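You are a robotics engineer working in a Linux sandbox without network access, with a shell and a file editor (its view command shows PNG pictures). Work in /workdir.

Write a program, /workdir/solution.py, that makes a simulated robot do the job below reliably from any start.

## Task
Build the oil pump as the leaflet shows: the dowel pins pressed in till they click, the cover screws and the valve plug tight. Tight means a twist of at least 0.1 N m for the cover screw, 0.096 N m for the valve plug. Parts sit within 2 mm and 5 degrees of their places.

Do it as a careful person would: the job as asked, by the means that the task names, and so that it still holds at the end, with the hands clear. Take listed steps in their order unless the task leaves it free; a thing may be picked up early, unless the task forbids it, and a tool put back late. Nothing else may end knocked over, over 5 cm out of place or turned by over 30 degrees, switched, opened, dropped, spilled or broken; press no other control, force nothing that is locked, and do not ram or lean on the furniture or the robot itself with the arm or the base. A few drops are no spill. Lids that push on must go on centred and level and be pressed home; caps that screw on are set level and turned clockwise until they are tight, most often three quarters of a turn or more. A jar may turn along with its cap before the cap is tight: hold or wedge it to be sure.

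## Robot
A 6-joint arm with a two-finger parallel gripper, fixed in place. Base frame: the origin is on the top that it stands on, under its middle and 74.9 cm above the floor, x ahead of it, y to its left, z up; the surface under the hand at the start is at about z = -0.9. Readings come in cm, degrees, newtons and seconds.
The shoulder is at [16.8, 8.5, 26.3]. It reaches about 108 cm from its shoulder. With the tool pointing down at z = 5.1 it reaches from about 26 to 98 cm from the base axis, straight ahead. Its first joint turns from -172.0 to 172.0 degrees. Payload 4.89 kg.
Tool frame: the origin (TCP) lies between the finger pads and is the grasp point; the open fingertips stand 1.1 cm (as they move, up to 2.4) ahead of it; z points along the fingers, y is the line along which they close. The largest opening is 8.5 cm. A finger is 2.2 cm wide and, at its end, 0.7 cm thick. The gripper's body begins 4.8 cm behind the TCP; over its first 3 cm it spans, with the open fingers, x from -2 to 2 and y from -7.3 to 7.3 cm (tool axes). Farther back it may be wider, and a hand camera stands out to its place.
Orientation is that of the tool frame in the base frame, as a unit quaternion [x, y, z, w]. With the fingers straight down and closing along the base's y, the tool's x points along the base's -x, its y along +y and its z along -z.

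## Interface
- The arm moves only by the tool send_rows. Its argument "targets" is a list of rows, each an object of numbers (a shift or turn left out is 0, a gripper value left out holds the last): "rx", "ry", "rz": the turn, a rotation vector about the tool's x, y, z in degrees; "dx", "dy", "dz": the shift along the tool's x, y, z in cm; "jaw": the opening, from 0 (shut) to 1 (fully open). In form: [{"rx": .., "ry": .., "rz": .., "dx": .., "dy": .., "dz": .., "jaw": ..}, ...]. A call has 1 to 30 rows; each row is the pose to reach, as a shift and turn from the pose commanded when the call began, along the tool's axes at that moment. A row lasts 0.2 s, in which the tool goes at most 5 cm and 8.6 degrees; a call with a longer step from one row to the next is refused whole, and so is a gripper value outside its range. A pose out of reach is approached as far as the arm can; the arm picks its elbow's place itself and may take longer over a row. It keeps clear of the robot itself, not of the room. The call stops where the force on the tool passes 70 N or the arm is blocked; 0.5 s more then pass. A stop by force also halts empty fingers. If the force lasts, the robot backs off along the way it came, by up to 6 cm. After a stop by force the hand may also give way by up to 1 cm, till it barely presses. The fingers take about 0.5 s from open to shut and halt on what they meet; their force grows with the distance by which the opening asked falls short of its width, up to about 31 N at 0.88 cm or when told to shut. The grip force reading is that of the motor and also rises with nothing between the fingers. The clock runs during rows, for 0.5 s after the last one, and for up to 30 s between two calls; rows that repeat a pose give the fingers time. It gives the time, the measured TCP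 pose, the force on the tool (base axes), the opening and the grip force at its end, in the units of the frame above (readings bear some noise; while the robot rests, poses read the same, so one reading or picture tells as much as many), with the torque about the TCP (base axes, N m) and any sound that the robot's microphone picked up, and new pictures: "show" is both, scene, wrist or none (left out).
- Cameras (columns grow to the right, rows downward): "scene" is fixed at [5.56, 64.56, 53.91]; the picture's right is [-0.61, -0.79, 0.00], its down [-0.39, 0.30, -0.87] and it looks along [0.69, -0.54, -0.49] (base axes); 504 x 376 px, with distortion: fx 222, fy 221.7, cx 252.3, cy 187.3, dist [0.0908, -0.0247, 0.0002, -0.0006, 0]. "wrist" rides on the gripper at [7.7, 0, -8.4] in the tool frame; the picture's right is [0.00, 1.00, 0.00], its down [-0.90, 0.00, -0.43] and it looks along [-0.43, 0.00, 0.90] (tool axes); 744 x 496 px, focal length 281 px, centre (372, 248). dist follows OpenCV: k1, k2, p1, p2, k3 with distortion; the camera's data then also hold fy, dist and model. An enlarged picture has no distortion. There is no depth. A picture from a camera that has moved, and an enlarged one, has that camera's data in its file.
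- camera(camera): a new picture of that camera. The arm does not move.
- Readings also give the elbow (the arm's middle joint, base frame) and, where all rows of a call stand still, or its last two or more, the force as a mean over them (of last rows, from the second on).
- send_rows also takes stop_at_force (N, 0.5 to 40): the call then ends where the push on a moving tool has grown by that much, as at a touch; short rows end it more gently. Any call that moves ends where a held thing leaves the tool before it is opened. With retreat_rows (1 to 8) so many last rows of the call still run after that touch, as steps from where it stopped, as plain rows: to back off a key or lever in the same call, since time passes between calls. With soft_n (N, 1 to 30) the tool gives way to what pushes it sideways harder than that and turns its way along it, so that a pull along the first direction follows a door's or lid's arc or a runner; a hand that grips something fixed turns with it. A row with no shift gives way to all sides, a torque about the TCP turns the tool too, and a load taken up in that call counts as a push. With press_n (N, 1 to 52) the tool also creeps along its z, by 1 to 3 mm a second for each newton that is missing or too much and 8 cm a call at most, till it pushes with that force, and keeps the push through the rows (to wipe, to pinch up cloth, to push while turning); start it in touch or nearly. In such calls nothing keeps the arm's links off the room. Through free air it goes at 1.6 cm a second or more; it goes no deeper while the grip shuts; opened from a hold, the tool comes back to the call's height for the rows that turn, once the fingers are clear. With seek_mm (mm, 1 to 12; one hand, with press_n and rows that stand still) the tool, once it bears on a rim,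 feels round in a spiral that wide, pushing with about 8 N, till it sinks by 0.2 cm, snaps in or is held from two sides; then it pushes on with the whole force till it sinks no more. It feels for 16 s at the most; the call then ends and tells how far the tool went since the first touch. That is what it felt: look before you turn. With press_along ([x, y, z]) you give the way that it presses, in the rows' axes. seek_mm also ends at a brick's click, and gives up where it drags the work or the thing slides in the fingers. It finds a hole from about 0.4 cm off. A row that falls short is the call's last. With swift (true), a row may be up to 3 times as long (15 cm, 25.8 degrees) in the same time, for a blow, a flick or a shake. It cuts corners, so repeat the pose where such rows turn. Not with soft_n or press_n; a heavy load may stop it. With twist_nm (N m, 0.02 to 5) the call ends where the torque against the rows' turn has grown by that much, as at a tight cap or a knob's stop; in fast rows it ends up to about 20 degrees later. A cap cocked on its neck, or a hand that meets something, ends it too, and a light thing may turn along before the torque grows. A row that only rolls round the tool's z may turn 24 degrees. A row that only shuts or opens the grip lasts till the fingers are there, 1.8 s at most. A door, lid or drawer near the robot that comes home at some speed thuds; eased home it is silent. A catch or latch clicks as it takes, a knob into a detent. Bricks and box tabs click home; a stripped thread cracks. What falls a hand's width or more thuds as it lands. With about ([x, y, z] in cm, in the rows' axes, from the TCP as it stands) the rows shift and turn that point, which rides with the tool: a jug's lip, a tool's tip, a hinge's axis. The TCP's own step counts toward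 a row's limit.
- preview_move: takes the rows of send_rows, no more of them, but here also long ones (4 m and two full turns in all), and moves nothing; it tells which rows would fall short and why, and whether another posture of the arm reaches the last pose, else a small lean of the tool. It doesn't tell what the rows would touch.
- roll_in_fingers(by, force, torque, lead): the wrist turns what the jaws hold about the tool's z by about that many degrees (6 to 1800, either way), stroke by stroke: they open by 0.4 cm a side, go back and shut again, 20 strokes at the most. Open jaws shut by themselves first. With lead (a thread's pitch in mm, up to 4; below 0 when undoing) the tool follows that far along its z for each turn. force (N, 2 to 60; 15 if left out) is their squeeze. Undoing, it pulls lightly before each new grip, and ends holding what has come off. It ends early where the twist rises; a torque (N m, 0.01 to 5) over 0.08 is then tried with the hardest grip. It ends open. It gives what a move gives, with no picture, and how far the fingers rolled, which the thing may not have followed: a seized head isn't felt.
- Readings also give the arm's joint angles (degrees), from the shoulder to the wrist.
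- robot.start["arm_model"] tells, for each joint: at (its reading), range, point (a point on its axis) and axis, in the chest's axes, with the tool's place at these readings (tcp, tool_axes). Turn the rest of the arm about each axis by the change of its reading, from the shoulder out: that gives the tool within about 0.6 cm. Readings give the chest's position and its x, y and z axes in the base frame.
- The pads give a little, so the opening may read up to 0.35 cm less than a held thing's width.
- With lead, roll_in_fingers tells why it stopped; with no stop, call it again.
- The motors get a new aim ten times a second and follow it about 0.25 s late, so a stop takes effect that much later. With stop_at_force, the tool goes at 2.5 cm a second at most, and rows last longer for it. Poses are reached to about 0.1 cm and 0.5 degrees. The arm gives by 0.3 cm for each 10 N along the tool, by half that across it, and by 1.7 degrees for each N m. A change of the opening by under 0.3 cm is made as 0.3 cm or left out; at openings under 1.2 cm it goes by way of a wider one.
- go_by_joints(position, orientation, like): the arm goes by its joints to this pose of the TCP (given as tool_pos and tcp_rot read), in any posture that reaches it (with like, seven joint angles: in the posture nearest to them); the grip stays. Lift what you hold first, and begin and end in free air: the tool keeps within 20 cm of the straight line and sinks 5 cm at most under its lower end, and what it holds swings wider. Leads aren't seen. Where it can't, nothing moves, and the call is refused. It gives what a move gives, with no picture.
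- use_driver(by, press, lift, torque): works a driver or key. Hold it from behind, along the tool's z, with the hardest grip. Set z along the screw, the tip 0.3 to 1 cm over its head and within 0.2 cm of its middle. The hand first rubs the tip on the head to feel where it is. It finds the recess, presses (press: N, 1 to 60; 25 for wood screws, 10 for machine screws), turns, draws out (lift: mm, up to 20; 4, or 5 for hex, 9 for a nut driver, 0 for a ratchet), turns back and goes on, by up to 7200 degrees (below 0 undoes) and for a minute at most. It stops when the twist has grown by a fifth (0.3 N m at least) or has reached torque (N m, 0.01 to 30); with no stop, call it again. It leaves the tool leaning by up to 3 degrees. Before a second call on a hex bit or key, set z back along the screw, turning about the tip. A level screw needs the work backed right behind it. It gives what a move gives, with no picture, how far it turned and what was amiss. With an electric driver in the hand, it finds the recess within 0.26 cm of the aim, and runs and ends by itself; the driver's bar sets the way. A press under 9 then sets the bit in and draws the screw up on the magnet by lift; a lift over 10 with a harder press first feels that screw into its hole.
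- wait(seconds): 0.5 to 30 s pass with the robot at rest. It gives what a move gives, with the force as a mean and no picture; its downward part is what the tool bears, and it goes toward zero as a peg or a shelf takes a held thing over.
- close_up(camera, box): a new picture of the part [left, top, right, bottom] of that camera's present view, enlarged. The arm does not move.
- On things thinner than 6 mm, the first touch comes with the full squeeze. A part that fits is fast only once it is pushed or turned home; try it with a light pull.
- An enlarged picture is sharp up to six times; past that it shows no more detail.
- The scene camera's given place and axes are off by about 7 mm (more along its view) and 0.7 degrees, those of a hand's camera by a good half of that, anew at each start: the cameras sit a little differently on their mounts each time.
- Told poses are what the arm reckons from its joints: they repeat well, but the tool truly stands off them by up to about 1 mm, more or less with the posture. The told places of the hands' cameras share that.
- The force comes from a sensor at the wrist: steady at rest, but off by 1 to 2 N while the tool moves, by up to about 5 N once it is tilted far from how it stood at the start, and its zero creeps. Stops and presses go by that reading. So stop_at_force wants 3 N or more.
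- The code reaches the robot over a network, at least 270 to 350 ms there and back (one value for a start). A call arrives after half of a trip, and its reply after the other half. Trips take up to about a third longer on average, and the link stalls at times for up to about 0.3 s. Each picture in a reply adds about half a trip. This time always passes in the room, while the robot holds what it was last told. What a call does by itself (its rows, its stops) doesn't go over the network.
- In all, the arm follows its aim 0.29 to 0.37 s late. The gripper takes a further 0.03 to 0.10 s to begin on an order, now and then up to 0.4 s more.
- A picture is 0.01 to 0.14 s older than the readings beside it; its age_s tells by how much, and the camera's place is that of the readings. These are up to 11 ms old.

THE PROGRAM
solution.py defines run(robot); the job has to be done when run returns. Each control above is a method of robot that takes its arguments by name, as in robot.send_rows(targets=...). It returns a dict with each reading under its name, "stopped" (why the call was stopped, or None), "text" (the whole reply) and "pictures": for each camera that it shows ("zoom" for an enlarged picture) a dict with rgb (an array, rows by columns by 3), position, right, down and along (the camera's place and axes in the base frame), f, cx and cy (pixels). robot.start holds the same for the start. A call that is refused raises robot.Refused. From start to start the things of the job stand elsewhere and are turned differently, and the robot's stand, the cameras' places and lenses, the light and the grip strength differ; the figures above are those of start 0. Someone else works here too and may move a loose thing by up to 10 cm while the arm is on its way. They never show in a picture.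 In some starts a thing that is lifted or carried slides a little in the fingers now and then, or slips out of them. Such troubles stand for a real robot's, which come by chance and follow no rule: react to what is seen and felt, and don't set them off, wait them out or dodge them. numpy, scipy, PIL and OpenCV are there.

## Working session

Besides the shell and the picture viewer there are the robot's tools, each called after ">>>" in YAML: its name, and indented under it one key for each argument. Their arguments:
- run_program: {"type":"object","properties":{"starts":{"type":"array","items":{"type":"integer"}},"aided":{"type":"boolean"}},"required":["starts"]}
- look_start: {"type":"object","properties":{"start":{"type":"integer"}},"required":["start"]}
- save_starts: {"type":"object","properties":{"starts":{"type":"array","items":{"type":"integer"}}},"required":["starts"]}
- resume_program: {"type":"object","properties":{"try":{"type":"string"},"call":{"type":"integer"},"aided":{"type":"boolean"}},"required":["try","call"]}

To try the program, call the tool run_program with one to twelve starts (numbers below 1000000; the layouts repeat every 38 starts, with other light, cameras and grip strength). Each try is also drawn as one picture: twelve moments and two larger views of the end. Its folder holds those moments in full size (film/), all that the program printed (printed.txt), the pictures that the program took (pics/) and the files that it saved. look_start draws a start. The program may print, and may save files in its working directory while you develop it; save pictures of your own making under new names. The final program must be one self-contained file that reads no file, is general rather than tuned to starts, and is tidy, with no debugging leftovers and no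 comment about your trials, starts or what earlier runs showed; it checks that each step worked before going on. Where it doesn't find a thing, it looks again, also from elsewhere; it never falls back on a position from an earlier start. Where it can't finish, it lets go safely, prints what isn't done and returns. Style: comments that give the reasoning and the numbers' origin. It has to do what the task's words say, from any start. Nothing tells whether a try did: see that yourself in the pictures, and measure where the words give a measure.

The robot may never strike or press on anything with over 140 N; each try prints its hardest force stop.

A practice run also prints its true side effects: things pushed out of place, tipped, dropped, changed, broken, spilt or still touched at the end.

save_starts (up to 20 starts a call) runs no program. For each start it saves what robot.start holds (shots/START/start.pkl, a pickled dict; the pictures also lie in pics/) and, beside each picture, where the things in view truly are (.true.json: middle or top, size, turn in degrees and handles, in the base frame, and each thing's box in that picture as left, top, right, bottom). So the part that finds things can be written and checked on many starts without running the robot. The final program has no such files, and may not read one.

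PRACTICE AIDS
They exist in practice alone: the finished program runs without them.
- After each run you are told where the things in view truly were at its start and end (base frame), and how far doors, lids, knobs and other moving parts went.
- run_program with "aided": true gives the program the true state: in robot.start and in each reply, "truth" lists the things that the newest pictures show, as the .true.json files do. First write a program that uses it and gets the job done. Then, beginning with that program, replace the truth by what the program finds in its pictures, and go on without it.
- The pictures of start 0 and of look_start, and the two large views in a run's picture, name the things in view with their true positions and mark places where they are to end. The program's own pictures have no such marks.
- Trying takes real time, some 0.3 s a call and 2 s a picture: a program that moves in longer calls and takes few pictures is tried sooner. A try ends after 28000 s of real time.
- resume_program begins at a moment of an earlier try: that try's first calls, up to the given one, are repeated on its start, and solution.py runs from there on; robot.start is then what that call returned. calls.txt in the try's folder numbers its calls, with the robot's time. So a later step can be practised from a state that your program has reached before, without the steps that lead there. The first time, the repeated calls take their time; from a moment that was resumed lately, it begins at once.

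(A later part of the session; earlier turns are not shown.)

```bash
cd /workdir && cat src/60_grasp.py
```

```text
# ------------------------------------------------------------------------------------------------
# Choosing grasps
# ------------------------------------------------------------------------------------------------

LEANS = (0, 15, 30, 38, 45, 52, 62, 75, 90, 115, 140, 160, 180)  # between fingers and a part's axis
FLOOR_GAP = 0.07     # least gap under the fingertips at a grasp
RELEASE_SLACK = 0.8  # by how much the jaws open to let go
# Room left beside the fingers, by how much they open wider than the part, and the merit of that.
ROOMS = ((0.1, 0.55, 0.0), (0.25, 0.9, 1.2), (0.7, 1.5, 1.8))


@dataclass
class Seat:
    """Where a part is to be let go."""
    pose: np.ndarray
    entry: float      # so far above that pose, the part is just outside its hole
    shortfall: float  # so far above that pose, it is deep enough to be let go
    mark: tuple       # (shape, pose) of edges nearby, by which a picture corrects the arm's error
    force: float = 4.0     # with which it is pushed in at the most
    in_line: bool = False  # whether the fingers must be in line with the part, to turn it


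@dataclass
class Hold:
    thing: Thing
    width: float
    inner: np.ndarray  # the thing's pose in the tool frame
    opening: float     # with which the fingers come down round it


def inside_pad(tool, points, width):
    """How far points lie inside the outline of the pads."""
    x, _, z = carried(inverse(tool), points).T
    depth = fingertip(width) - z
    return np.minimum.reduce([PAD_WIDTH / 2 - np.abs(x), depth, PAD_LENGTH - depth])


@functools.lru_cache(maxsize=None)
def ways_to_hold(kind, grip):
    """Tool poses that close along y on a grip that runs along z, and the merit of each.

    A pad touches a round part along a line. The longer that line, the less the part can swivel;
    and the pads must miss whatever bulges beyond the grip's width."""
    line = np.outer(np.linspace(grip.low, grip.high, 40), UP)
    span = grip.high - grip.low
    profile = np.unique(np.c_[length(kind.shape.corners[:, :2]), kind.shape.corners[:, 2]].round(1), axis=0)
    bulges = [(share * np.sqrt(radius ** 2 - grip.width ** 2 / 4), 0, z) for radius, z in profile
              for share in np.linspace(-1, 1, 9) if radius > 0.6 * grip.width and not grip.by_ends]
    tools, merits = [], []
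    for lean, side, beyond, z in itertools.product(LEANS, (1, -1), (0.29, 0.44, 0.7, PAD_WIDTH / 2),
                                                   np.arange(grip.low - 1, grip.high + 1, 0.12)):
        x = side * (PAD_WIDTH / 2 * abs(np.cos(np.radians(lean))) - beyond)
        tool = shift(x, 0, z) @ turn(Y, side * lean) @ turn(X, 180) @ shift(z=-fingertip(grip.width))
        touch = span * np.clip(inside_pad(tool, line, grip.width) / 0.2, 0, 1).mean()
        firmness = min(1, touch / min(span, 0.8))
        if firmness > 0.35 and not (bulges and inside_pad(tool, bulges, grip.width).max() > -0.15):
            tools.append(tool)
            merits.append(2.5 * firmness + 0.5 * beyond - min(lean, 90) / 90)
    return np.array(tools), np.array(merits)


def grip_frames(kind, grip):
    """The frames in a part along whose y the jaws can close on the grip."""
    if grip.by_ends:
        return np.array([turn(UP, spin) @ turn(Y, 90) @ turn(UP, side)
                         for spin in range(0, 360, 90) for side in (90, 270)])
    spins = np.subtract(grip.flats, 90) if grip.flats else range(0, 360, 6 if kind.period else 12)
    return np.array([turn(UP, spin) for spin in spins])


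def comfort(tools):
    """From 0 at a joint's limit to 1 at 20 degrees from every limit."""
    joints = joints_for(tools)[..., None]
    return np.nan_to_num(np.abs(joints - JOINT_RANGES).min((-1, -2)) / 20).clip(0, 1)


def is_awkward(pose):
    """Whether a part lies so that the arm cannot well take it from its upper end."""
    tools = np.array([hand_down(place_of(pose), heading(-axis_of(pose)) + off, 55) for off in (-15, 15)])
    return abs(axis_of(pose)[2]) < 0.5 and comfort(tools).min() < 0.5


def ease_of_seating(tools, seat, terrain, width, coarse=False):
    """The merit of each tool pose at a seat: the fingers let the part go deep, the camera looks
    down on it, the joints have room. Minus infinity where it cannot be done."""
    shut = [fingertips(width)]
    short = -terrain.clearance(tools, width + RELEASE_SLACK, shut, coarse).reshape(tools.shape[:-2])
    possible = (short <= seat.shortfall) & reachable(moved(tools, (seat.entry + 1.5) * UP))
    possible &= axis_of(tools)[..., 2] < -0.2
    merit = (0.6 * comfort(tools) - 2 * axis_of(tools)[..., 2] - 0.5 * axis_of(tools @ CAMERA)[..., 2]
             - 1.5 * (short + 0.1).clip(0, 9) / (seat.shortfall + 0.1))
    return np.where(possible, merit, -np.inf)


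def alike(tools, tool):
    """Which tool poses are turned less than 20 degrees from this one."""
    return (tools[..., :3, :3] * tool[:3, :3]).sum((-1, -2)) > 1 + 2 * np.cos(np.radians(20))


class Planner:
    """Chooses how to take a thing, among all grips, leans and turns about its axis."""

    def __init__(self, rover, thing):
        self.arm, self.bench, self.thing = rover.arm, rover.bench, thing
        self.terrains = [rover.bench.terrain(room, [thing]) for room, _, _ in ROOMS]
        self.bare = rover.bench.terrain(0, [thing])
        pose, corners = thing.pose, thing.corners()
        if not thing.kind.period:  # round: its frame is turned so that y is level
            pose = level(place_of(pose), heading(axis_of(pose))) @ turn(Y, angle_between(axis_of(pose), UP))
        # A thing rests on what is under it, so a small gap there is an error of measurement.
        gap = self.bare.gap(corners[corners[:, 2] < corners[:, 2].min() + 0.01])
        self.error = UP * (gap if abs(gap) < 0.25 else 0)
        self.ends = [moved(pose, -self.error) @ turn(X, flip) for flip in (0, 180)[:1 + thing.kind.flips]]

    def can_reach(self, tool):
        way = sweep(self.arm.aim, tool)
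        return way is not None and self.arm.would_reach(way)

    def room_at(self, tools, width, coarse=False):
        """For each tool pose the index of the widest of ROOMS that is free, or -1."""
        shut = [fingertips(width)]
        free = np.flatnonzero((axis_of(tools)[:, 2] < -0.45) & reachable(moved(tools, 3 * UP)))
        free = free[self.bare.gap(carried(tools[free], shut[0][[0, 1, -2, -1]])) > FLOOR_GAP]
        rooms = np.full(len(tools), -1)
        for terrain, (_, slack, _) in zip(self.terrains, ROOMS):
            free = free[terrain.clearance(tools[free], max(1.3, width + slack), shut, coarse) > FLOOR_GAP]
            rooms[free] += 1
        return rooms

    def best(self, grip, seat):
        """The (merit, tool pose, Hold) of the best grasp on a grip, which also serves at the seat if
        one is given."""
        kind = self.thing.kind
        holds, merits = ways_to_hold(kind, grip)
        if seat and seat.in_line:
            in_line = (axis_of(holds)[:, 2] < -0.999) & (np.abs(place_of(holds)[:, 0]) < 0.01)
            holds, merits = holds[in_line], merits[in_line]
        in_part = grip_frames(kind, grip)[:, None] @ holds
        tools = np.array(self.ends)[:, None, None] @ in_part
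        merits = merits + 0.6 * comfort(tools) - axis_of(tools)[..., 2]
        for tried in self.thing.tried:
            merits -= alike(tools, tried)
        bonus = np.array([merit for _, _, merit in ROOMS] + [-np.inf])
        rooms = self.room_at(tools.reshape(-1, 4, 4), grip.width, True).reshape(merits.shape)
        alternatives = round(360 / kind.period) if kind.period else len(in_part)
        ease = np.zeros((1,) + in_part.shape[:2])
        if seat:  # the part's symmetry lets it be seated in several turns
            seated = (seat.pose @ in_part).reshape(alternatives, -1, len(holds), 4, 4)
            ease = ease_of_seating(seated, seat, self.bare, grip.width, True)
        for _ in range(400):  # the likeliest is checked closely, till one keeps its promise
            total = merits + bonus[rooms] + np.tile(ease.max(0), (len(ease), 1))
            end, spin, way = choice = np.unravel_index(total.argmax(), total.shape)
            if np.isinf(total[choice]):
                break
            rooms[end, spin] = np.minimum(rooms[end, spin], self.room_at_some(
                tools[end, spin], total[end, spin] > total[choice] - 0.5, grip.width))
            turns = np.s_[:, spin % ease.shape[1], way]
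            if seat:
                ease[turns] = np.minimum(ease[turns], ease_of_seating(seated[turns], seat, self.bare, grip.width))
            if merits[choice] + bonus[rooms[choice]] + ease[turns].max() < total[choice] - 0.1:
                continue
            if not self.can_reach(tools[choice]):
                merits[alike(tools, tools[choice])] = -np.inf
            elif seat and not self.can_reach(seated[turns][ease[turns].argmax()]):
                ease[alike(seated, seated[turns][ease[turns].argmax()])] = -np.inf
            else:
                opening = max(1.3, grip.width + ROOMS[rooms[choice]][1])
                hold = Hold(self.thing, grip.width, inverse(in_part[spin, way]), opening)
                return total[choice], moved(tools[choice], self.error), hold
        return None

    def room_at_some(self, tools, which, width):
        rooms = np.full(len(tools), len(ROOMS))
        rooms[which] = self.room_at(tools[which], width)
        return rooms

    def for_seat(self, seat):
        """The (tool pose, Hold) of a grasp that serves at the seat, if there is one."""
        grasps = (self.best(grip, seat) for grip in self.thing.kind.grips
                  if not grip.by_ends and (grip.flats or not seat.in_line))
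        return next((grasp[1:] for grasp in grasps if grasp), None)

    def anyhow(self):
        grasps = filter(None, (self.best(grip, None) for grip in self.thing.kind.grips))
        return max(grasps, key=lambda grasp: grasp[0], default=())[1:]

    def pinch(self, count=150000):
        """For a thing in a corner: a (tool pose, Hold) with the jaws up to 35 degrees askew, as the
        thing turns into line between them, and if need be with the pads' very corners. There are
        too many such poses to list, so they are drawn at random, the extreme ones most often."""
        random, pose, grasps = np.random.default_rng(len(self.thing.tried)), self.ends[0], []
        terrains = [self.bench.terrain(room) for room in (0.1, 0.17, 0.3)]
        for grip, slack in itertools.product(self.thing.kind.grips, (0.55, 0.9, 1.4)):
            opening, shut = max(1.3, grip.width + slack), [fingertips(grip.width)]
            tools = np.tile(np.eye(4), (count, 1, 1))
            angles = random.uniform((0, -64, 168), (360, 64, 192), (count, 3))
            tools[:, :3, :3] = Rotation.from_euler("ZYX", angles, degrees=True).as_matrix()
            skew = np.abs(np.degrees(np.arcsin(np.abs(tools[:, :3, 1] @ axis_of(pose)))) - 90 * grip.by_ends)
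            along, across = 2 * random.beta(0.3, 0.3, (2, count)) - 1
            bite = random.uniform(0.16, 0.5, count)  # how far inside the pads the held point is
            held = np.outer(np.interp(along, (-1, 1), (grip.low, grip.high)), UP * (not grip.by_ends))
            on_pad = np.c_[across * (0.2 if grip.by_ends else PAD_WIDTH / 2 - bite),
                           random.uniform(-0.3, 0.3, count) * slack, fingertip(grip.width) - bite]
            tools[:, :3, 3] = carried(pose, held) - np.einsum("kij,kj->ki", tools[:, :3, :3], on_pad)
            merits = 4 * bite - skew / 50 - np.abs(angles[:, 2] - 180) / 30 + 0.5 * comfort(tools)
            free = np.flatnonzero((skew < 35) & reachable(moved(tools, 3 * UP)))
            free = free[self.bare.gap(carried(tools[free], shut[0])) > FLOOR_GAP]
            for k, terrain in enumerate(terrains):
                for coarse in True, False:
                    free = free[terrain.clearance(tools[free], opening, (), coarse) > FLOOR_GAP]
                    free = free[np.argsort(-merits[free])[:1000]]
                grasps += [(merits[i] + 0.4 * k, tools[i], grip.width, opening) for i in free[:3]]
        for _, tool, width, opening in sorted(grasps, key=lambda grasp: -grasp[0]):
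            if self.can_reach(tool):
                return moved(tool, self.error), Hold(self.thing, width, inverse(tool) @ pose, opening)
        return None

    def stroke(self):
        """For a thing in a corner: tool poses that set the shut fingertips on it and sweep them
        outward. They have no more friction on it than the ground has and cannot drag it. So a lying
        thing is rolled, quickly enough to roll on, and a standing one is tipped by its outer rim."""
        skin = np.vstack([np.vstack(np.linspace(*np.split(solid - self.error, 2), 8))
                          for solid in self.thing.solids()])
        middle, axis = skin.mean(0), axis_of(self.thing.pose)
        cells = np.moveaxis(np.mgrid[-100:101, -100:101, :1], 0, -1)[:, :, 0]
        heights = self.bare.height(middle + 0.1 * cells) - middle[2]
        rooms = sum(ndimage.distance_transform_edt(heights < z).clip(0, 30) for z in (0, 4))

        def room_after(by):
            room = rooms[tuple(np.rint((skin + by - middle)[:, :2] * 10 + 100).astype(int).T)]
            return room.mean() + room.min()

        if abs(axis[2]) > 0.9:
            yaws, leans, overlaps = range(0, 360, 15), (7, 11), (-0.1,)
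            sweeps = [[np.ptp(skin[:, 2]) * (axis_of(turn(Y, tilt)) - UP) for tilt in range(0, end, 8)]
                      for end in (60, 45)]
        else:
            yaws, leans, overlaps = heading(axis) + np.array([90, 270]), (0, 4, 8, 14), (0.25, 0.4, 0.7, 1.1)
            sweeps = [[0 * X, far * X] for far in (2.5, 1.6, 0.8)]
        gains = {yaw: room_after(polar(1, yaw)) - room_after(0) for yaw in yaws}
        strokes = []
        for yaw, skew, side, lean, overlap, aside in itertools.product(
                [yaw for yaw in yaws if gains[yaw] > 0], (0, -15, 15), (1, -1), leans, overlaps,
                (0, -0.4, 0.4, -0.8, 0.8)):
            tool = hand_down(middle, yaw + skew + 180 * (side < 0), -side * lean)
            tool = tool @ shift(side * (PAD_WIDTH / 2 - overlap), aside)
            x, y, z = carried(inverse(tool), skin).T
            under = (np.abs(x) < PAD_WIDTH / 2) & (np.abs(y) < 0.5)
            if not under.any() or z[under].min() > z.min() + 0.2:
                continue
            tool = tool @ shift(z=z[under].min() - fingertip(0))
            merit = (1 - lean / 18) * (1 - abs(skew) / 50) * (1 - abs(aside) / 2) * (overlap + 0.3)
            for ways in sweeps:
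                path = np.array([moved(tool, way) for way in carried(turn(UP, yaw), ways)])
                if self.terrains[0].clearance(path, 0).min() > 0.25:
                    strokes.append((gains[yaw] * merit * (1 + comfort(tool)) * length(ways[-1]), path))
                    break
        strokes.sort(key=lambda stroke: -stroke[0])
        return next((list(path) for _, path in strokes[:20] if self.can_reach(path[0])), None)
```

```bash
cd /workdir && cat src/70_handle.py src/80_build.py
```

```text
# ------------------------------------------------------------------------------------------------
# Taking, carrying and inserting
# ------------------------------------------------------------------------------------------------

# Where a part lands on its hole's rim, it is tried so far (ahead, aside, turned) from there; first
# along the line of sight, in which a picture tells least.
SECOND_TRIES = ((0.13, 0, 1.5), (-0.13, 0, -1.5), (0, 0.13, -3), (0, -0.13, 3), (0.27, 0, 0), (-0.27, 0, 0))


class Handler:
    """Takes things, lays them down where they are easier to take, and puts them into holes."""

    def __init__(self, scout):
        self.scout, self.rover, self.bench, self.arm = scout, scout.rover, scout.bench, scout.rover.arm

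    def take(self, kind, seat):
        """Ends holding a thing of the kind in a way that serves at the seat."""
        near = None
        for _ in range(16):
            thing = self.scout.find(kind, near)
            near = place_of(thing.pose)
            if not self.scout.locate(thing):
                self.bench.forget(thing)
                continue
            planner = Planner(self.rover, thing)
            if grasp := planner.for_seat(seat):
                return self.grasp(*grasp)
            grasp = kind is DRIVER and planner.for_seat(self.driver_seat())
            if grasp := grasp or planner.anyhow() or planner.pinch():
                self.grasp(*grasp)
                self.put_down()
            elif stroke := planner.stroke():
                self.draw_out(thing, stroke)
            else:
                self.make_room(thing)
        raise Lost(f"the {kind.name} cannot be taken the right way round")

    def offset_of(self, shape, pose, view=None):
        """How far from its known place a shape shows, which is the arm's error in this posture;
        exactly zero if it does not show."""
        view = view or self.rover.close_view(place_of(pose), 3 * shape.size + 2)
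        seen = refine(shape, [view], pose, SHIFT_FREEDOM, stiffness=ONE_VIEW)
        return place_of(seen - pose) if agreement(shape, [view], seen) > 0.3 else np.zeros(3)

    def reach_round(self, thing, tool, opening):
        """Lowers the open fingers round a thing, and gives the tool pose as corrected by a last look
        from just above it. If that look fails again and again, something merely hides the thing."""
        thing.tried += (tool,)
        sunk = thing.corners()[:, 2].max() - carried(tool, fingertips(opening))[:, 2].min()
        self.rover.approach(moved(tool, (sunk + 0.7) * UP), opening)
        offset = self.offset_of(thing.shape, thing.pose)
        if not offset.any() and len(thing.tried) < 3:
            raise Setback(f"the {thing.kind.name} is no longer seen in its place")
        tool = moved(tool, offset)
        if self.arm.feel(tool, 5, step=0.3):
            if apart(self.arm.pose, tool) > 0.3:
                raise Setback(f"the fingers met something beside the {thing.kind.name}")
            self.arm.go(moved(tool, 0.1 * UP))
        return tool

    def grasp(self, tool, hold):
        arm, thing = self.arm, hold.thing
        tool = self.reach_round(thing, tool, hold.opening)
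        arm.set_jaws(0)
        if abs(arm.opening - hold.width) > 0.3:
            arm.set_jaws(hold.opening)
            raise Setback(f"the jaws did not close on the {thing.kind.name}")
        hold.inner = moved(hold.inner, place_of(inverse(arm.pose) @ tool) * (1, 0, 1))
        self.rover.hold, thing.sunk_to = hold, None
        arm.lift(1.5)
        self.check_hold()
        return thing

    def draw_out(self, thing, path):
        """The arm's give makes about 4 N of going 0.2 cm too deep."""
        arm = self.arm
        self.rover.approach(moved(path[0], 5 * UP))
        first, *rest = moved(np.array(path), self.offset_of(thing.shape, thing.pose) - 0.2 * UP)
        if arm.feel(moved(first, 0.5 * UP), 5, step=0.5):
            raise Setback(f"the fingers met something beside the {thing.kind.name}")
        arm.follow(straight(arm.aim, first, 0.15) + [first])
        arm.follow(rest)
        thing.pose = moved(thing.pose, place_of(rest[-1] - first) * (0.4, 0.4, 0))
        arm.lift(3)

    def make_room(self, thing):
        """Takes away a loose part that keeps the fingers from the thing."""
        for other in sorted(self.bench.all(*WANTED), key=lambda other: apart(other.pose, thing.pose)):
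            if other is thing or other.fitted or other.kind is DRIVER or apart(other.pose, thing.pose) > 9:
                continue
            if not self.scout.locate(other):
                return self.bench.forget(other)
            if grasp := Planner(self.rover, other).anyhow():
                self.grasp(*grasp)
                return self.lay_down()
        raise Setback(f"the fingers find no room at the {thing.kind.name}")

    def check_hold(self):
        if abs(self.arm.opening - self.rover.hold.width) > 0.3:
            raise Setback(f"the {self.rover.hold.thing.kind.name} has slipped")

    def look_in_hand(self):
        """Measures anew how the thing sits in the fingers; gives the picture of what lies beyond."""
        hold, kind = self.rover.hold, self.rover.hold.thing.kind
        view = self.rover.close_view(place_of(self.arm.pose @ hold.inner), 3 * kind.shape.size + 6)
        merit, pose = in_fingers(kind, view, self.arm.pose, hold.inner)
        if merit < 0.8 * LIKELY:  # the fingers hide some of it
            raise Setback(f"the {kind.name} sits oddly in the fingers")
        hold.inner = inverse(self.arm.pose) @ pose
        self.rover.mask_load(view)
        return view

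    def let_go(self):
        """Opens the jaws and lifts them clear."""
        hold, arm = self.rover.hold, self.arm
        if hold:
            hold.thing.pose, hold.thing.tried, self.rover.hold = arm.pose @ hold.inner, (), None
        if arm.squeezes:
            arm.set_jaws(max(1.3, arm.opening + RELEASE_SLACK))
        arm.lift(3)

    def free_spots(self):
        """Bare places on the bench among the parts and well within reach, the roomiest first."""
        xs, ys = np.meshgrid(np.arange(-40, 41), np.arange(-35, 36))
        points = carried(self.scout.work_area, np.dstack([xs, ys, 0 * xs]))
        room = ndimage.distance_transform_edt(self.rover.terrain(1.0).height(points) < self.bench.floor + 0.1)
        merit = np.minimum(room, 11) - 0.2 * np.abs(length((points - SHOULDER)[..., :2]) - 56)
        return [points[spot] for spot in peaks(merit * (np.abs(xs) < 30) * (np.abs(ys) < 22), 9, 0)]

    def lay_down(self):
        """Puts the held thing on a free place: on end if it can stand, or else lying."""
        with suppress(Setback):
            self.look_in_hand()
        hold, kind = self.rover.hold, self.rover.hold.thing.kind
        attitudes = []
        for tilt in range(-62, 63):
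            pose = hand_down((0, 0, 0), 0, tilt) @ hold.inner
            slant = angle_between(axis_of(pose), UP)
            cost = min(min(abs(slant - rest), abs(180 - slant - rest) if kind.flips else 180) + 8 * (rest > 0)
                       for rest in kind.tilts)
            attitudes.append((cost + 0.05 * abs(tilt), tilt, -carried(pose, kind.shape.corners)[:, 2].min()))
        terrain = self.rover.terrain(1.0)
        for (_, tilt, height), spot in itertools.product(sorted(attitudes), self.free_spots()[:3]):
            tools = np.array([hand_down(spot + height * UP, yaw, tilt) for yaw in range(0, 360, 15)])
            tools = tools[terrain.clearance(tools, hold.width + RELEASE_SLACK) > -0.15]
            for tool in sorted(self.by_ease(tools), key=lambda tool: is_awkward(tool @ hold.inner)):
                with suppress(NoWay):
                    self.rover.approach(moved(tool, 1.5 * UP))
                    self.arm.feel(moved(tool, -0.5 * UP), 3, step=0.1)
                    return self.let_go()
        raise Setback(f"there is no place to lay the {kind.name} down")

    def by_ease(self, tools):
        """The tool poses, first those far from the joints' limits and near the present posture."""
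        ways = np.nan_to_num(np.abs(joints_for(tools) - joints_for(self.arm.aim))).max(-1, initial=0)
        return tools[np.argsort(ways / 1000 - comfort(tools))]

    def driver_seat(self):
        stand = self.bench.pose_of(STAND)
        place = carried(stand, (0, 0, STAND_HEIGHT - STAND_DEPTH + DRIVER_TIP))
        return Seat(level(place, self.scout.driver_yaw), STAND_DEPTH, 0.3, (STAND.shape, stand), 6)

    def put_down(self):
        if self.rover.hold.thing.kind is not DRIVER:
            return self.lay_down()
        self.scout.follow_stand()
        self.insert(self.driver_seat())
        return self.let_go()

    def line_up(self, seat):
        """Brings the held thing over its seat; gives the tool pose that would seat it."""
        hold, terrain = self.rover.hold, self.rover.terrain(0)
        poses = np.array([seat.pose @ turn(UP, yaw) for yaw in np.arange(0, 360, hold.thing.kind.period or 12)])
        lenient = replace(seat, shortfall=seat.shortfall + 0.1)  # a grasp never turns out quite as planned
        for _ in range(4):
            tools = poses @ inverse(hold.inner)
            merits = ease_of_seating(tools, lenient, terrain, hold.width) + 0.3 * alike(tools, self.arm.pose)
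            for k in np.argsort(-merits)[:np.isfinite(merits).sum()]:
                with suppress(NoWay):
                    self.rover.approach(moved(tools[k], (seat.entry + 0.9) * UP))
                    break
            else:
                break
            self.check_hold()
            offset = self.offset_of(*seat.mark, self.look_in_hand())
            tool = moved(poses[k], offset) @ inverse(hold.inner)
            if apart(tool, tools[k]) < 0.4 and turned_by(tool, tools[k]) < 5:
                return tool
        raise Setback(f"the {hold.thing.kind.name} cannot be seated as it is held")

    def insert(self, seat):
        """Lowers the held thing into its seat and keeps hold of it."""
        arm, hold = self.arm, self.rover.hold
        for ahead, aside, yaw in (0, 0, 0), *SECOND_TRIES:
            tool = self.line_up(seat)
            way = unit(np.cross(tool[:3, 1], UP))
            tool = moved(tool, ahead * way + aside * np.cross(UP, way))
            tool = tool @ hold.inner @ turn(UP, yaw) @ inverse(hold.inner)
            room = self.rover.terrain(0).clearance(tool, hold.width)[0]
            arm.go(moved(tool, (seat.entry + 0.3) * UP), step=0.5)
            touched = arm.feel(moved(tool, np.clip(-room, -0.15, seat.shortfall) * UP), seat.force, step=0.15)
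            self.check_hold()
            if not touched or (place_of(arm.pose) - place_of(tool))[2] < seat.shortfall + 0.2:
                return
            arm.go(moved(tool, (seat.entry + 0.9) * UP), step=0.5)
        raise Setback(f"the {hold.thing.kind.name} does not go in")

    def press_on(self, thing, force):
        """Pushes straight down on a thing's highest point with the shut fingertips."""
        point = max(thing.corners(), key=lambda corner: corner[2])
        tools = np.array([hand_down(point + (fingertip(0) + 0.6) * UP, yaw) for yaw in range(0, 360, 15)])
        self.rover.approach(self.by_ease(tools)[0])
        self.arm.feel(moved(self.arm.aim, -3.5 * UP), force, step=0.12)
        self.arm.lift(3)

    def recover(self):
        """Frees the hand after a setback. A thing that has fallen is first looked for right below."""
        arm = self.arm
        for put_down in self.put_down, self.put_down, self.lay_down, self.lay_down:
            if self.rover.hold and arm.squeezes:
                with suppress(Setback):
                    arm.lift(3)
                    put_down()
        if hold := self.rover.hold:
            if arm.squeezes:
                raise Lost(f"the {hold.thing.kind.name} cannot be laid down")
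            hold.thing.pose = arm.pose @ hold.inner
            fall = max(self.rover.terrain(0).gap(hold.thing.corners()), 0)
            hold.thing.pose, self.rover.hold = moved(hold.thing.pose, -fall * UP), None
        with suppress(Setback):
            self.let_go()


# ------------------------------------------------------------------------------------------------
# The steps of the leaflet
# ------------------------------------------------------------------------------------------------

# Heights of the parts' middles over the pump's face, from their sizes and their holes' depths.
ROTOR_HOME, PLUNGER_HOME, SPRING_HOME = -1.25, -3.2, -1.2
DOWEL_STARTED, DOWEL_HOME = 0.55, 0.15
SCREW_STARTED, SCREW_HOME = 0.62, 0.02
PLUG_STARTED, PLUG_HOME = 1.52, 1.1
SCREW_PITCH, PLUG_PITCH = 0.1, 0.15  # M6 and M16 x 1.5
TOLERANCE = 0.15  # of a part's height; the task allows 0.2
TIGHT = 0.28      # N m: the task's 0.1 with ample margin for the wrist sensor's error of about 0.05


class Builder:
    """Every step can be begun anew after a setback: it first looks at what is already done."""

    def __init__(self, robot):
        self.arm, self.bench = Arm(robot), Bench()
        self.rover = Rover(self.arm, self.bench)
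        self.scout = Scout(self.rover)
        self.handler = Handler(self.scout)
        self.tight = set()  # the screws whose twist has grown

    def steps(self):
        return [("finding the things", self.survey),
                ("the outer rotor", self.fit_outer_rotor),
                ("the inner rotor", self.fit_inner_rotor),
                *((f"dowel pin {k + 1}", functools.partial(self.fit_dowel, hole))
                  for k, hole in enumerate(DOWEL_HOLES)),
                ("the cover", self.fit_cover),
                *((f"setting cover screw {k + 1}", functools.partial(self.set_screw, hole))
                  for k, hole in enumerate(SCREW_HOLES)),
                ("tightening the cover screws", self.tighten_screws),
                ("the relief plunger", functools.partial(self.fit_in_bore, PLUNGER, PLUNGER_HOME)),
                ("the relief spring", functools.partial(self.fit_in_bore, SPRING, SPRING_HOME)),
                ("the valve plug", self.fit_plug)]

    def persist(self, name, step):
        self.arm.sounds = ""
        for _ in range(10):
            try:
                return step()
            except (Setback, self.arm.robot.Refused) as setback:
                print(f"{name}: {setback}")
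                self.handler.recover()
        raise Lost(f"{name} did not work out")

    def rise_to(self, z):
        self.arm.go(raised(self.arm.aim, max(1, z - place_of(self.arm.pose)[2])))

    def survey(self):
        self.bench.clear()
        self.rise_to(38)
        self.scout.survey()

    def on_pump(self, place, z, yaw=0.0):
        return self.bench.pump @ level((place[0], place[1], z), yaw)

    def on_cover(self, hole, z):
        return level(carried(self.bench.pose_of(COVER), hole - SHAFT + z * UP), 0)

    def stands_proud(self, part, pose, sunk_to, least=LIKELY):
        """How far a part stands above the pose, going by its edges above the height sunk_to in its
        own frame; infinity if it is not seen there. Deep in a bore, it shows only from straight above."""
        shape = part.kind.shape.above(sunk_to)
        top = carried(pose, (0, 0, shape.corners[:, 2].max()))
        depth = -self.bench.terrain(0, [part]).gap(top[None])
        views = self.rover.views_of(top, shape.size, without=[part], slant=min(40, round(heading((depth, 0.25)))))
        merit, found = seated_fit(part.kind, shape, views, pose)
        if merit < least:
            return np.inf
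        part.pose, part.sunk_to = found, sunk_to
        return place_of(found - pose)[2]

    def put(self, kind, seat, rest, sunk_to, tolerance=TOLERANCE):
        """Lets a part go at its seat and sees that it comes to the pose rest; one that has hung up
        gets a light push."""
        for part in self.bench.loose(kind):
            if length(place_of(part.pose - rest)[:2]) < 1.5:
                if self.stands_proud(part, rest, sunk_to, SURE) < tolerance:
                    return part
        part = self.handler.take(kind, seat)
        self.handler.insert(seat)
        self.handler.let_go()
        proud = self.stands_proud(part, rest, sunk_to)
        if tolerance < proud < np.inf:
            self.handler.press_on(part, 6)
            proud = self.stands_proud(part, rest, sunk_to)
        if proud > tolerance:
            raise Setback(f"the {kind.name} is not seen in its place")
        return part

    def fit_outer_rotor(self):
        """It fills its pocket, so the fingers stay above the face and it slides the last centimetre."""
        home = self.on_pump((0, 0), ROTOR_HOME)
        seat = Seat(home @ shift(z=1.1), 1.35, 0.7, (PUMP_FACE, self.bench.pump), 6)
        self.put(OUTER_ROTOR, seat, home, 1.0).fitted = True

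    def fit_inner_rotor(self):
        """Its four lobes mesh with the outer rotor's five, so it is turned 5/4 as far as that is."""
        yaw = heading((inverse(self.bench.pump) @ self.bench.pose_of(OUTER_ROTOR))[:3, 0])
        home = self.on_pump(SHAFT, ROTOR_HOME, 1.25 * wrap(yaw, OUTER_ROTOR.period))
        seat = Seat(home, 4.05, 1.0, (PUMP_FACE, self.bench.pump), 6)
        self.put(INNER_ROTOR, seat, home, 1.0).fitted = True

    def has_clicked(self):
        return "snap" in self.arm.sounds or "click" in self.arm.sounds

    def fit_dowel(self, hole):
        """The pin is stood in its hole, taken anew from straight above, and pushed till it clicks."""
        started = self.on_pump(hole, DOWEL_STARTED)
        pin = self.put(DOWEL, Seat(started, 0.56, 0.15, (PUMP_FACE, self.bench.pump)), started, 0.0, 0.35)
        if not self.has_clicked():
            self.push_by_sides(pin)
        for force in 15, 28, 40:
            if not self.has_clicked():
                self.handler.press_on(pin, force)
        if self.stands_proud(pin, self.on_pump(hole, DOWEL_HOME), 0.0) > TOLERANCE:
            self.arm.sounds = ""
            raise Setback("the dowel pin has not gone home")
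        pin.fitted = True

    def push_by_sides(self, pin):
        """The jaws keep the pin upright, but slip on it at about 20 N. Their tips begin 0.85 cm over
        the pump's face and stop short of it."""
        arm = self.arm
        place = np.r_[place_of(pin.pose)[:2], place_of(self.bench.pump)[2] + 0.85 + fingertip(0.77)]
        tools = np.array([hand_down(place, yaw) for yaw in range(0, 360, 15)])
        room = self.bench.terrain(0.5, [pin]).clearance(tools, 2.0)
        tool = self.handler.reach_round(pin, self.handler.by_ease(tools[room >= room.max() - 0.1])[0], 2.0)
        arm.set_jaws(0)
        for depth in np.arange(0.15, 1.5, 0.15):
            arm.follow([moved(tool, -depth * UP)] * 2)
            if self.has_clicked() or place_of(tool - arm.pose)[2] > 0.7:
                break
        arm.follow([arm.pose])
        self.handler.let_go()

    def fit_cover(self):
        home = self.on_pump(SHAFT, 0)
        self.put(COVER, Seat(home, 1.55, 0.15, (PUMP_FACE, self.bench.pump), 8), home, 0.1).fitted = True

    def set_screw(self, hole):
        started = self.on_cover(hole, SCREW_STARTED)
        seat = Seat(started, 1.11, 0.4, (COVER.shape, self.bench.pose_of(COVER)))
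        self.put(SCREW, seat, started, 0.3, 0.25).fitted = True

    def tighten_screws(self):
        """The heads are measured once the screwdriver, which hides them, is back in its stand."""
        screws = [min(self.bench.all(SCREW), key=lambda screw: apart(screw.pose, self.on_pump(hole, 0)))
                  for hole in SCREW_HOLES]
        for screw, hole in zip(screws, SCREW_HOLES):
            self.drive_home(screw, hole)
        self.return_driver()
        for screw, hole in zip(screws, SCREW_HOLES):
            if self.stands_proud(screw, self.on_pump(hole, SCREW_HOME), 0.6) > TOLERANCE:
                self.tight.remove(screw)
                raise Setback("a cover screw is not down on the cover")

    def drive_home(self, screw, hole):
        """A call of use_driver makes about two of a screw's six turns, and leaves the hand leaning.
        It also works the handle up between the pads; in its stand the screwdriver is taken anew."""
        for _ in range(14):
            if screw in self.tight:
                return
            head = max(place_of(screw.pose - self.bench.pump)[2], SCREW_HOME) + SCREW.shape.corners[:, 2].max()
            seat = Seat(self.on_cover(hole, head + 0.6 + DRIVER_TIP), 0.0, 0.0,
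                        (COVER.shape, self.bench.pose_of(COVER)), in_line=True)
            if not self.rover.hold:
                self.handler.take(DRIVER, seat)
            tool, inner = self.handler.line_up(seat), self.rover.hold.inner
            tip = carried(inner, -DRIVER_TIP * UP)  # 9.3 cm ahead of the TCP when freshly taken
            if length(tip[:2]) > 0.35 or tip[2] < 7.8 or angle_between(axis_of(inner), -UP) > 3.5:
                self.handler.put_down()
                continue
            self.arm.go(tool, step=0.5)
            turned, stop = self.arm.drive(3000, TIGHT)
            screw.pose = moved(screw.pose, -SCREW_PITCH * turned / 360 * UP)
            if "twist" in stop:
                self.tight.add(screw)
            self.arm.lift(1.5)
        raise Setback("a cover screw does not get tight")

    def return_driver(self):
        for _ in range(3):
            if self.rover.hold:
                self.handler.put_down()
            driver = self.scout.find(DRIVER)
            if not self.scout.locate(driver):
                self.bench.forget(driver)
            elif apart(driver.pose, self.handler.driver_seat().pose) < 0.7:
                return
            else:
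                self.handler.take(DRIVER, self.handler.driver_seat())
        raise Setback("the screwdriver is not back in its stand")

    def fit_in_bore(self, kind, z):
        """The fingers reach no deeper than the bore's mouth, from where the part slides down. Its
        height there is known less well, but the plug pushes home what may be left."""
        at_mouth = self.on_pump(VALVE_MOUTH, VALVE_MOUTH[2] - kind.shape.corners[:, 2].min())
        seat = Seat(at_mouth @ shift(z=-1.2), 1.2, 0.5, (TOWER_TOP, self.bench.pump))
        self.put(kind, seat, self.on_pump(VALVE_MOUTH, z), 0.9, 0.6).fitted = True

    def fit_plug(self):
        started = self.on_pump(VALVE_MOUTH, PLUG_STARTED)
        seat = Seat(started, 0.3, 0.1, (TOWER_TOP, self.bench.pump))
        plug = self.put(PLUG, seat, started, -0.2, 0.2)
        self.screw_in(plug)
        if self.stands_proud(plug, self.on_pump(VALVE_MOUTH, PLUG_HOME), -0.2) > TOLERANCE:
            raise Setback("the valve plug is not down on its seat")
        plug.fitted = True

    def screw_in(self, plug):
        """Turns the plug by its flats, a third of a turn at a time, with the fingertips 0.2 cm over
        its flange. The hand follows the thread down and keeps the last joint between -120 and 90."""
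        def turn_back():
            arm.roll(-60 * round((joints_for(arm.aim)[5] + 90) / 60), opening)

        arm, opening = self.arm, 3.1
        place = place_of(plug.pose) + (0.15 + fingertip(1.9)) * UP
        tools = np.array([hand_down(place, heading(plug.pose[:3, 0]) + yaw) for yaw in range(0, 360, 60)])
        tool = tools[np.nan_to_num(np.abs(joints_for(tools)[:, 5] + 90), nan=360).argmin()]
        tool = self.handler.reach_round(plug, tool, opening)
        lowest = place_of(tool - plug.pose + self.on_pump(VALVE_MOUTH, PLUG_HOME))[2]
        for _ in range(20):
            idle = arm.twist
            sink = min(PLUG_PITCH / 3, place_of(arm.aim)[2] - lowest)
            met = arm.roll(120, 0, sink, step=5, twist_nm=0.08) or abs(arm.twist - idle) > 0.1
            for _ in range(12 if met else 0):
                if abs(arm.twist - idle) > TIGHT:
                    arm.follow([arm.pose])
                    return self.handler.let_go()
                arm.roll(2.5)
            if not arm.squeezes:
                raise Setback("the jaws have slipped off the valve plug")
            turn_back()
        raise Setback("the valve plug does not get tight")

    def withdraw(self):
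        """Whatever is still held by now cannot be laid down, and is let go where it touches."""
        if self.arm.squeezes:
            with suppress(Setback):
                self.arm.feel(moved(self.arm.aim, (self.bench.floor - place_of(self.arm.aim)[2]) * UP), 4, 0.5)
            with suppress(Setback):
                self.handler.let_go()
        with suppress(Setback):
            self.rise_to(25)


def run(robot):
    builder = Builder(robot)
    steps = builder.steps()
    try:
        while steps:
            builder.persist(*steps[0])
            steps.pop(0)
        print("The pump is built.")
    except Lost as reason:
        print(f"Stopped, as {reason}. Not done: {', '.join(name for name, _ in steps)}.")
    builder.withdraw()
```

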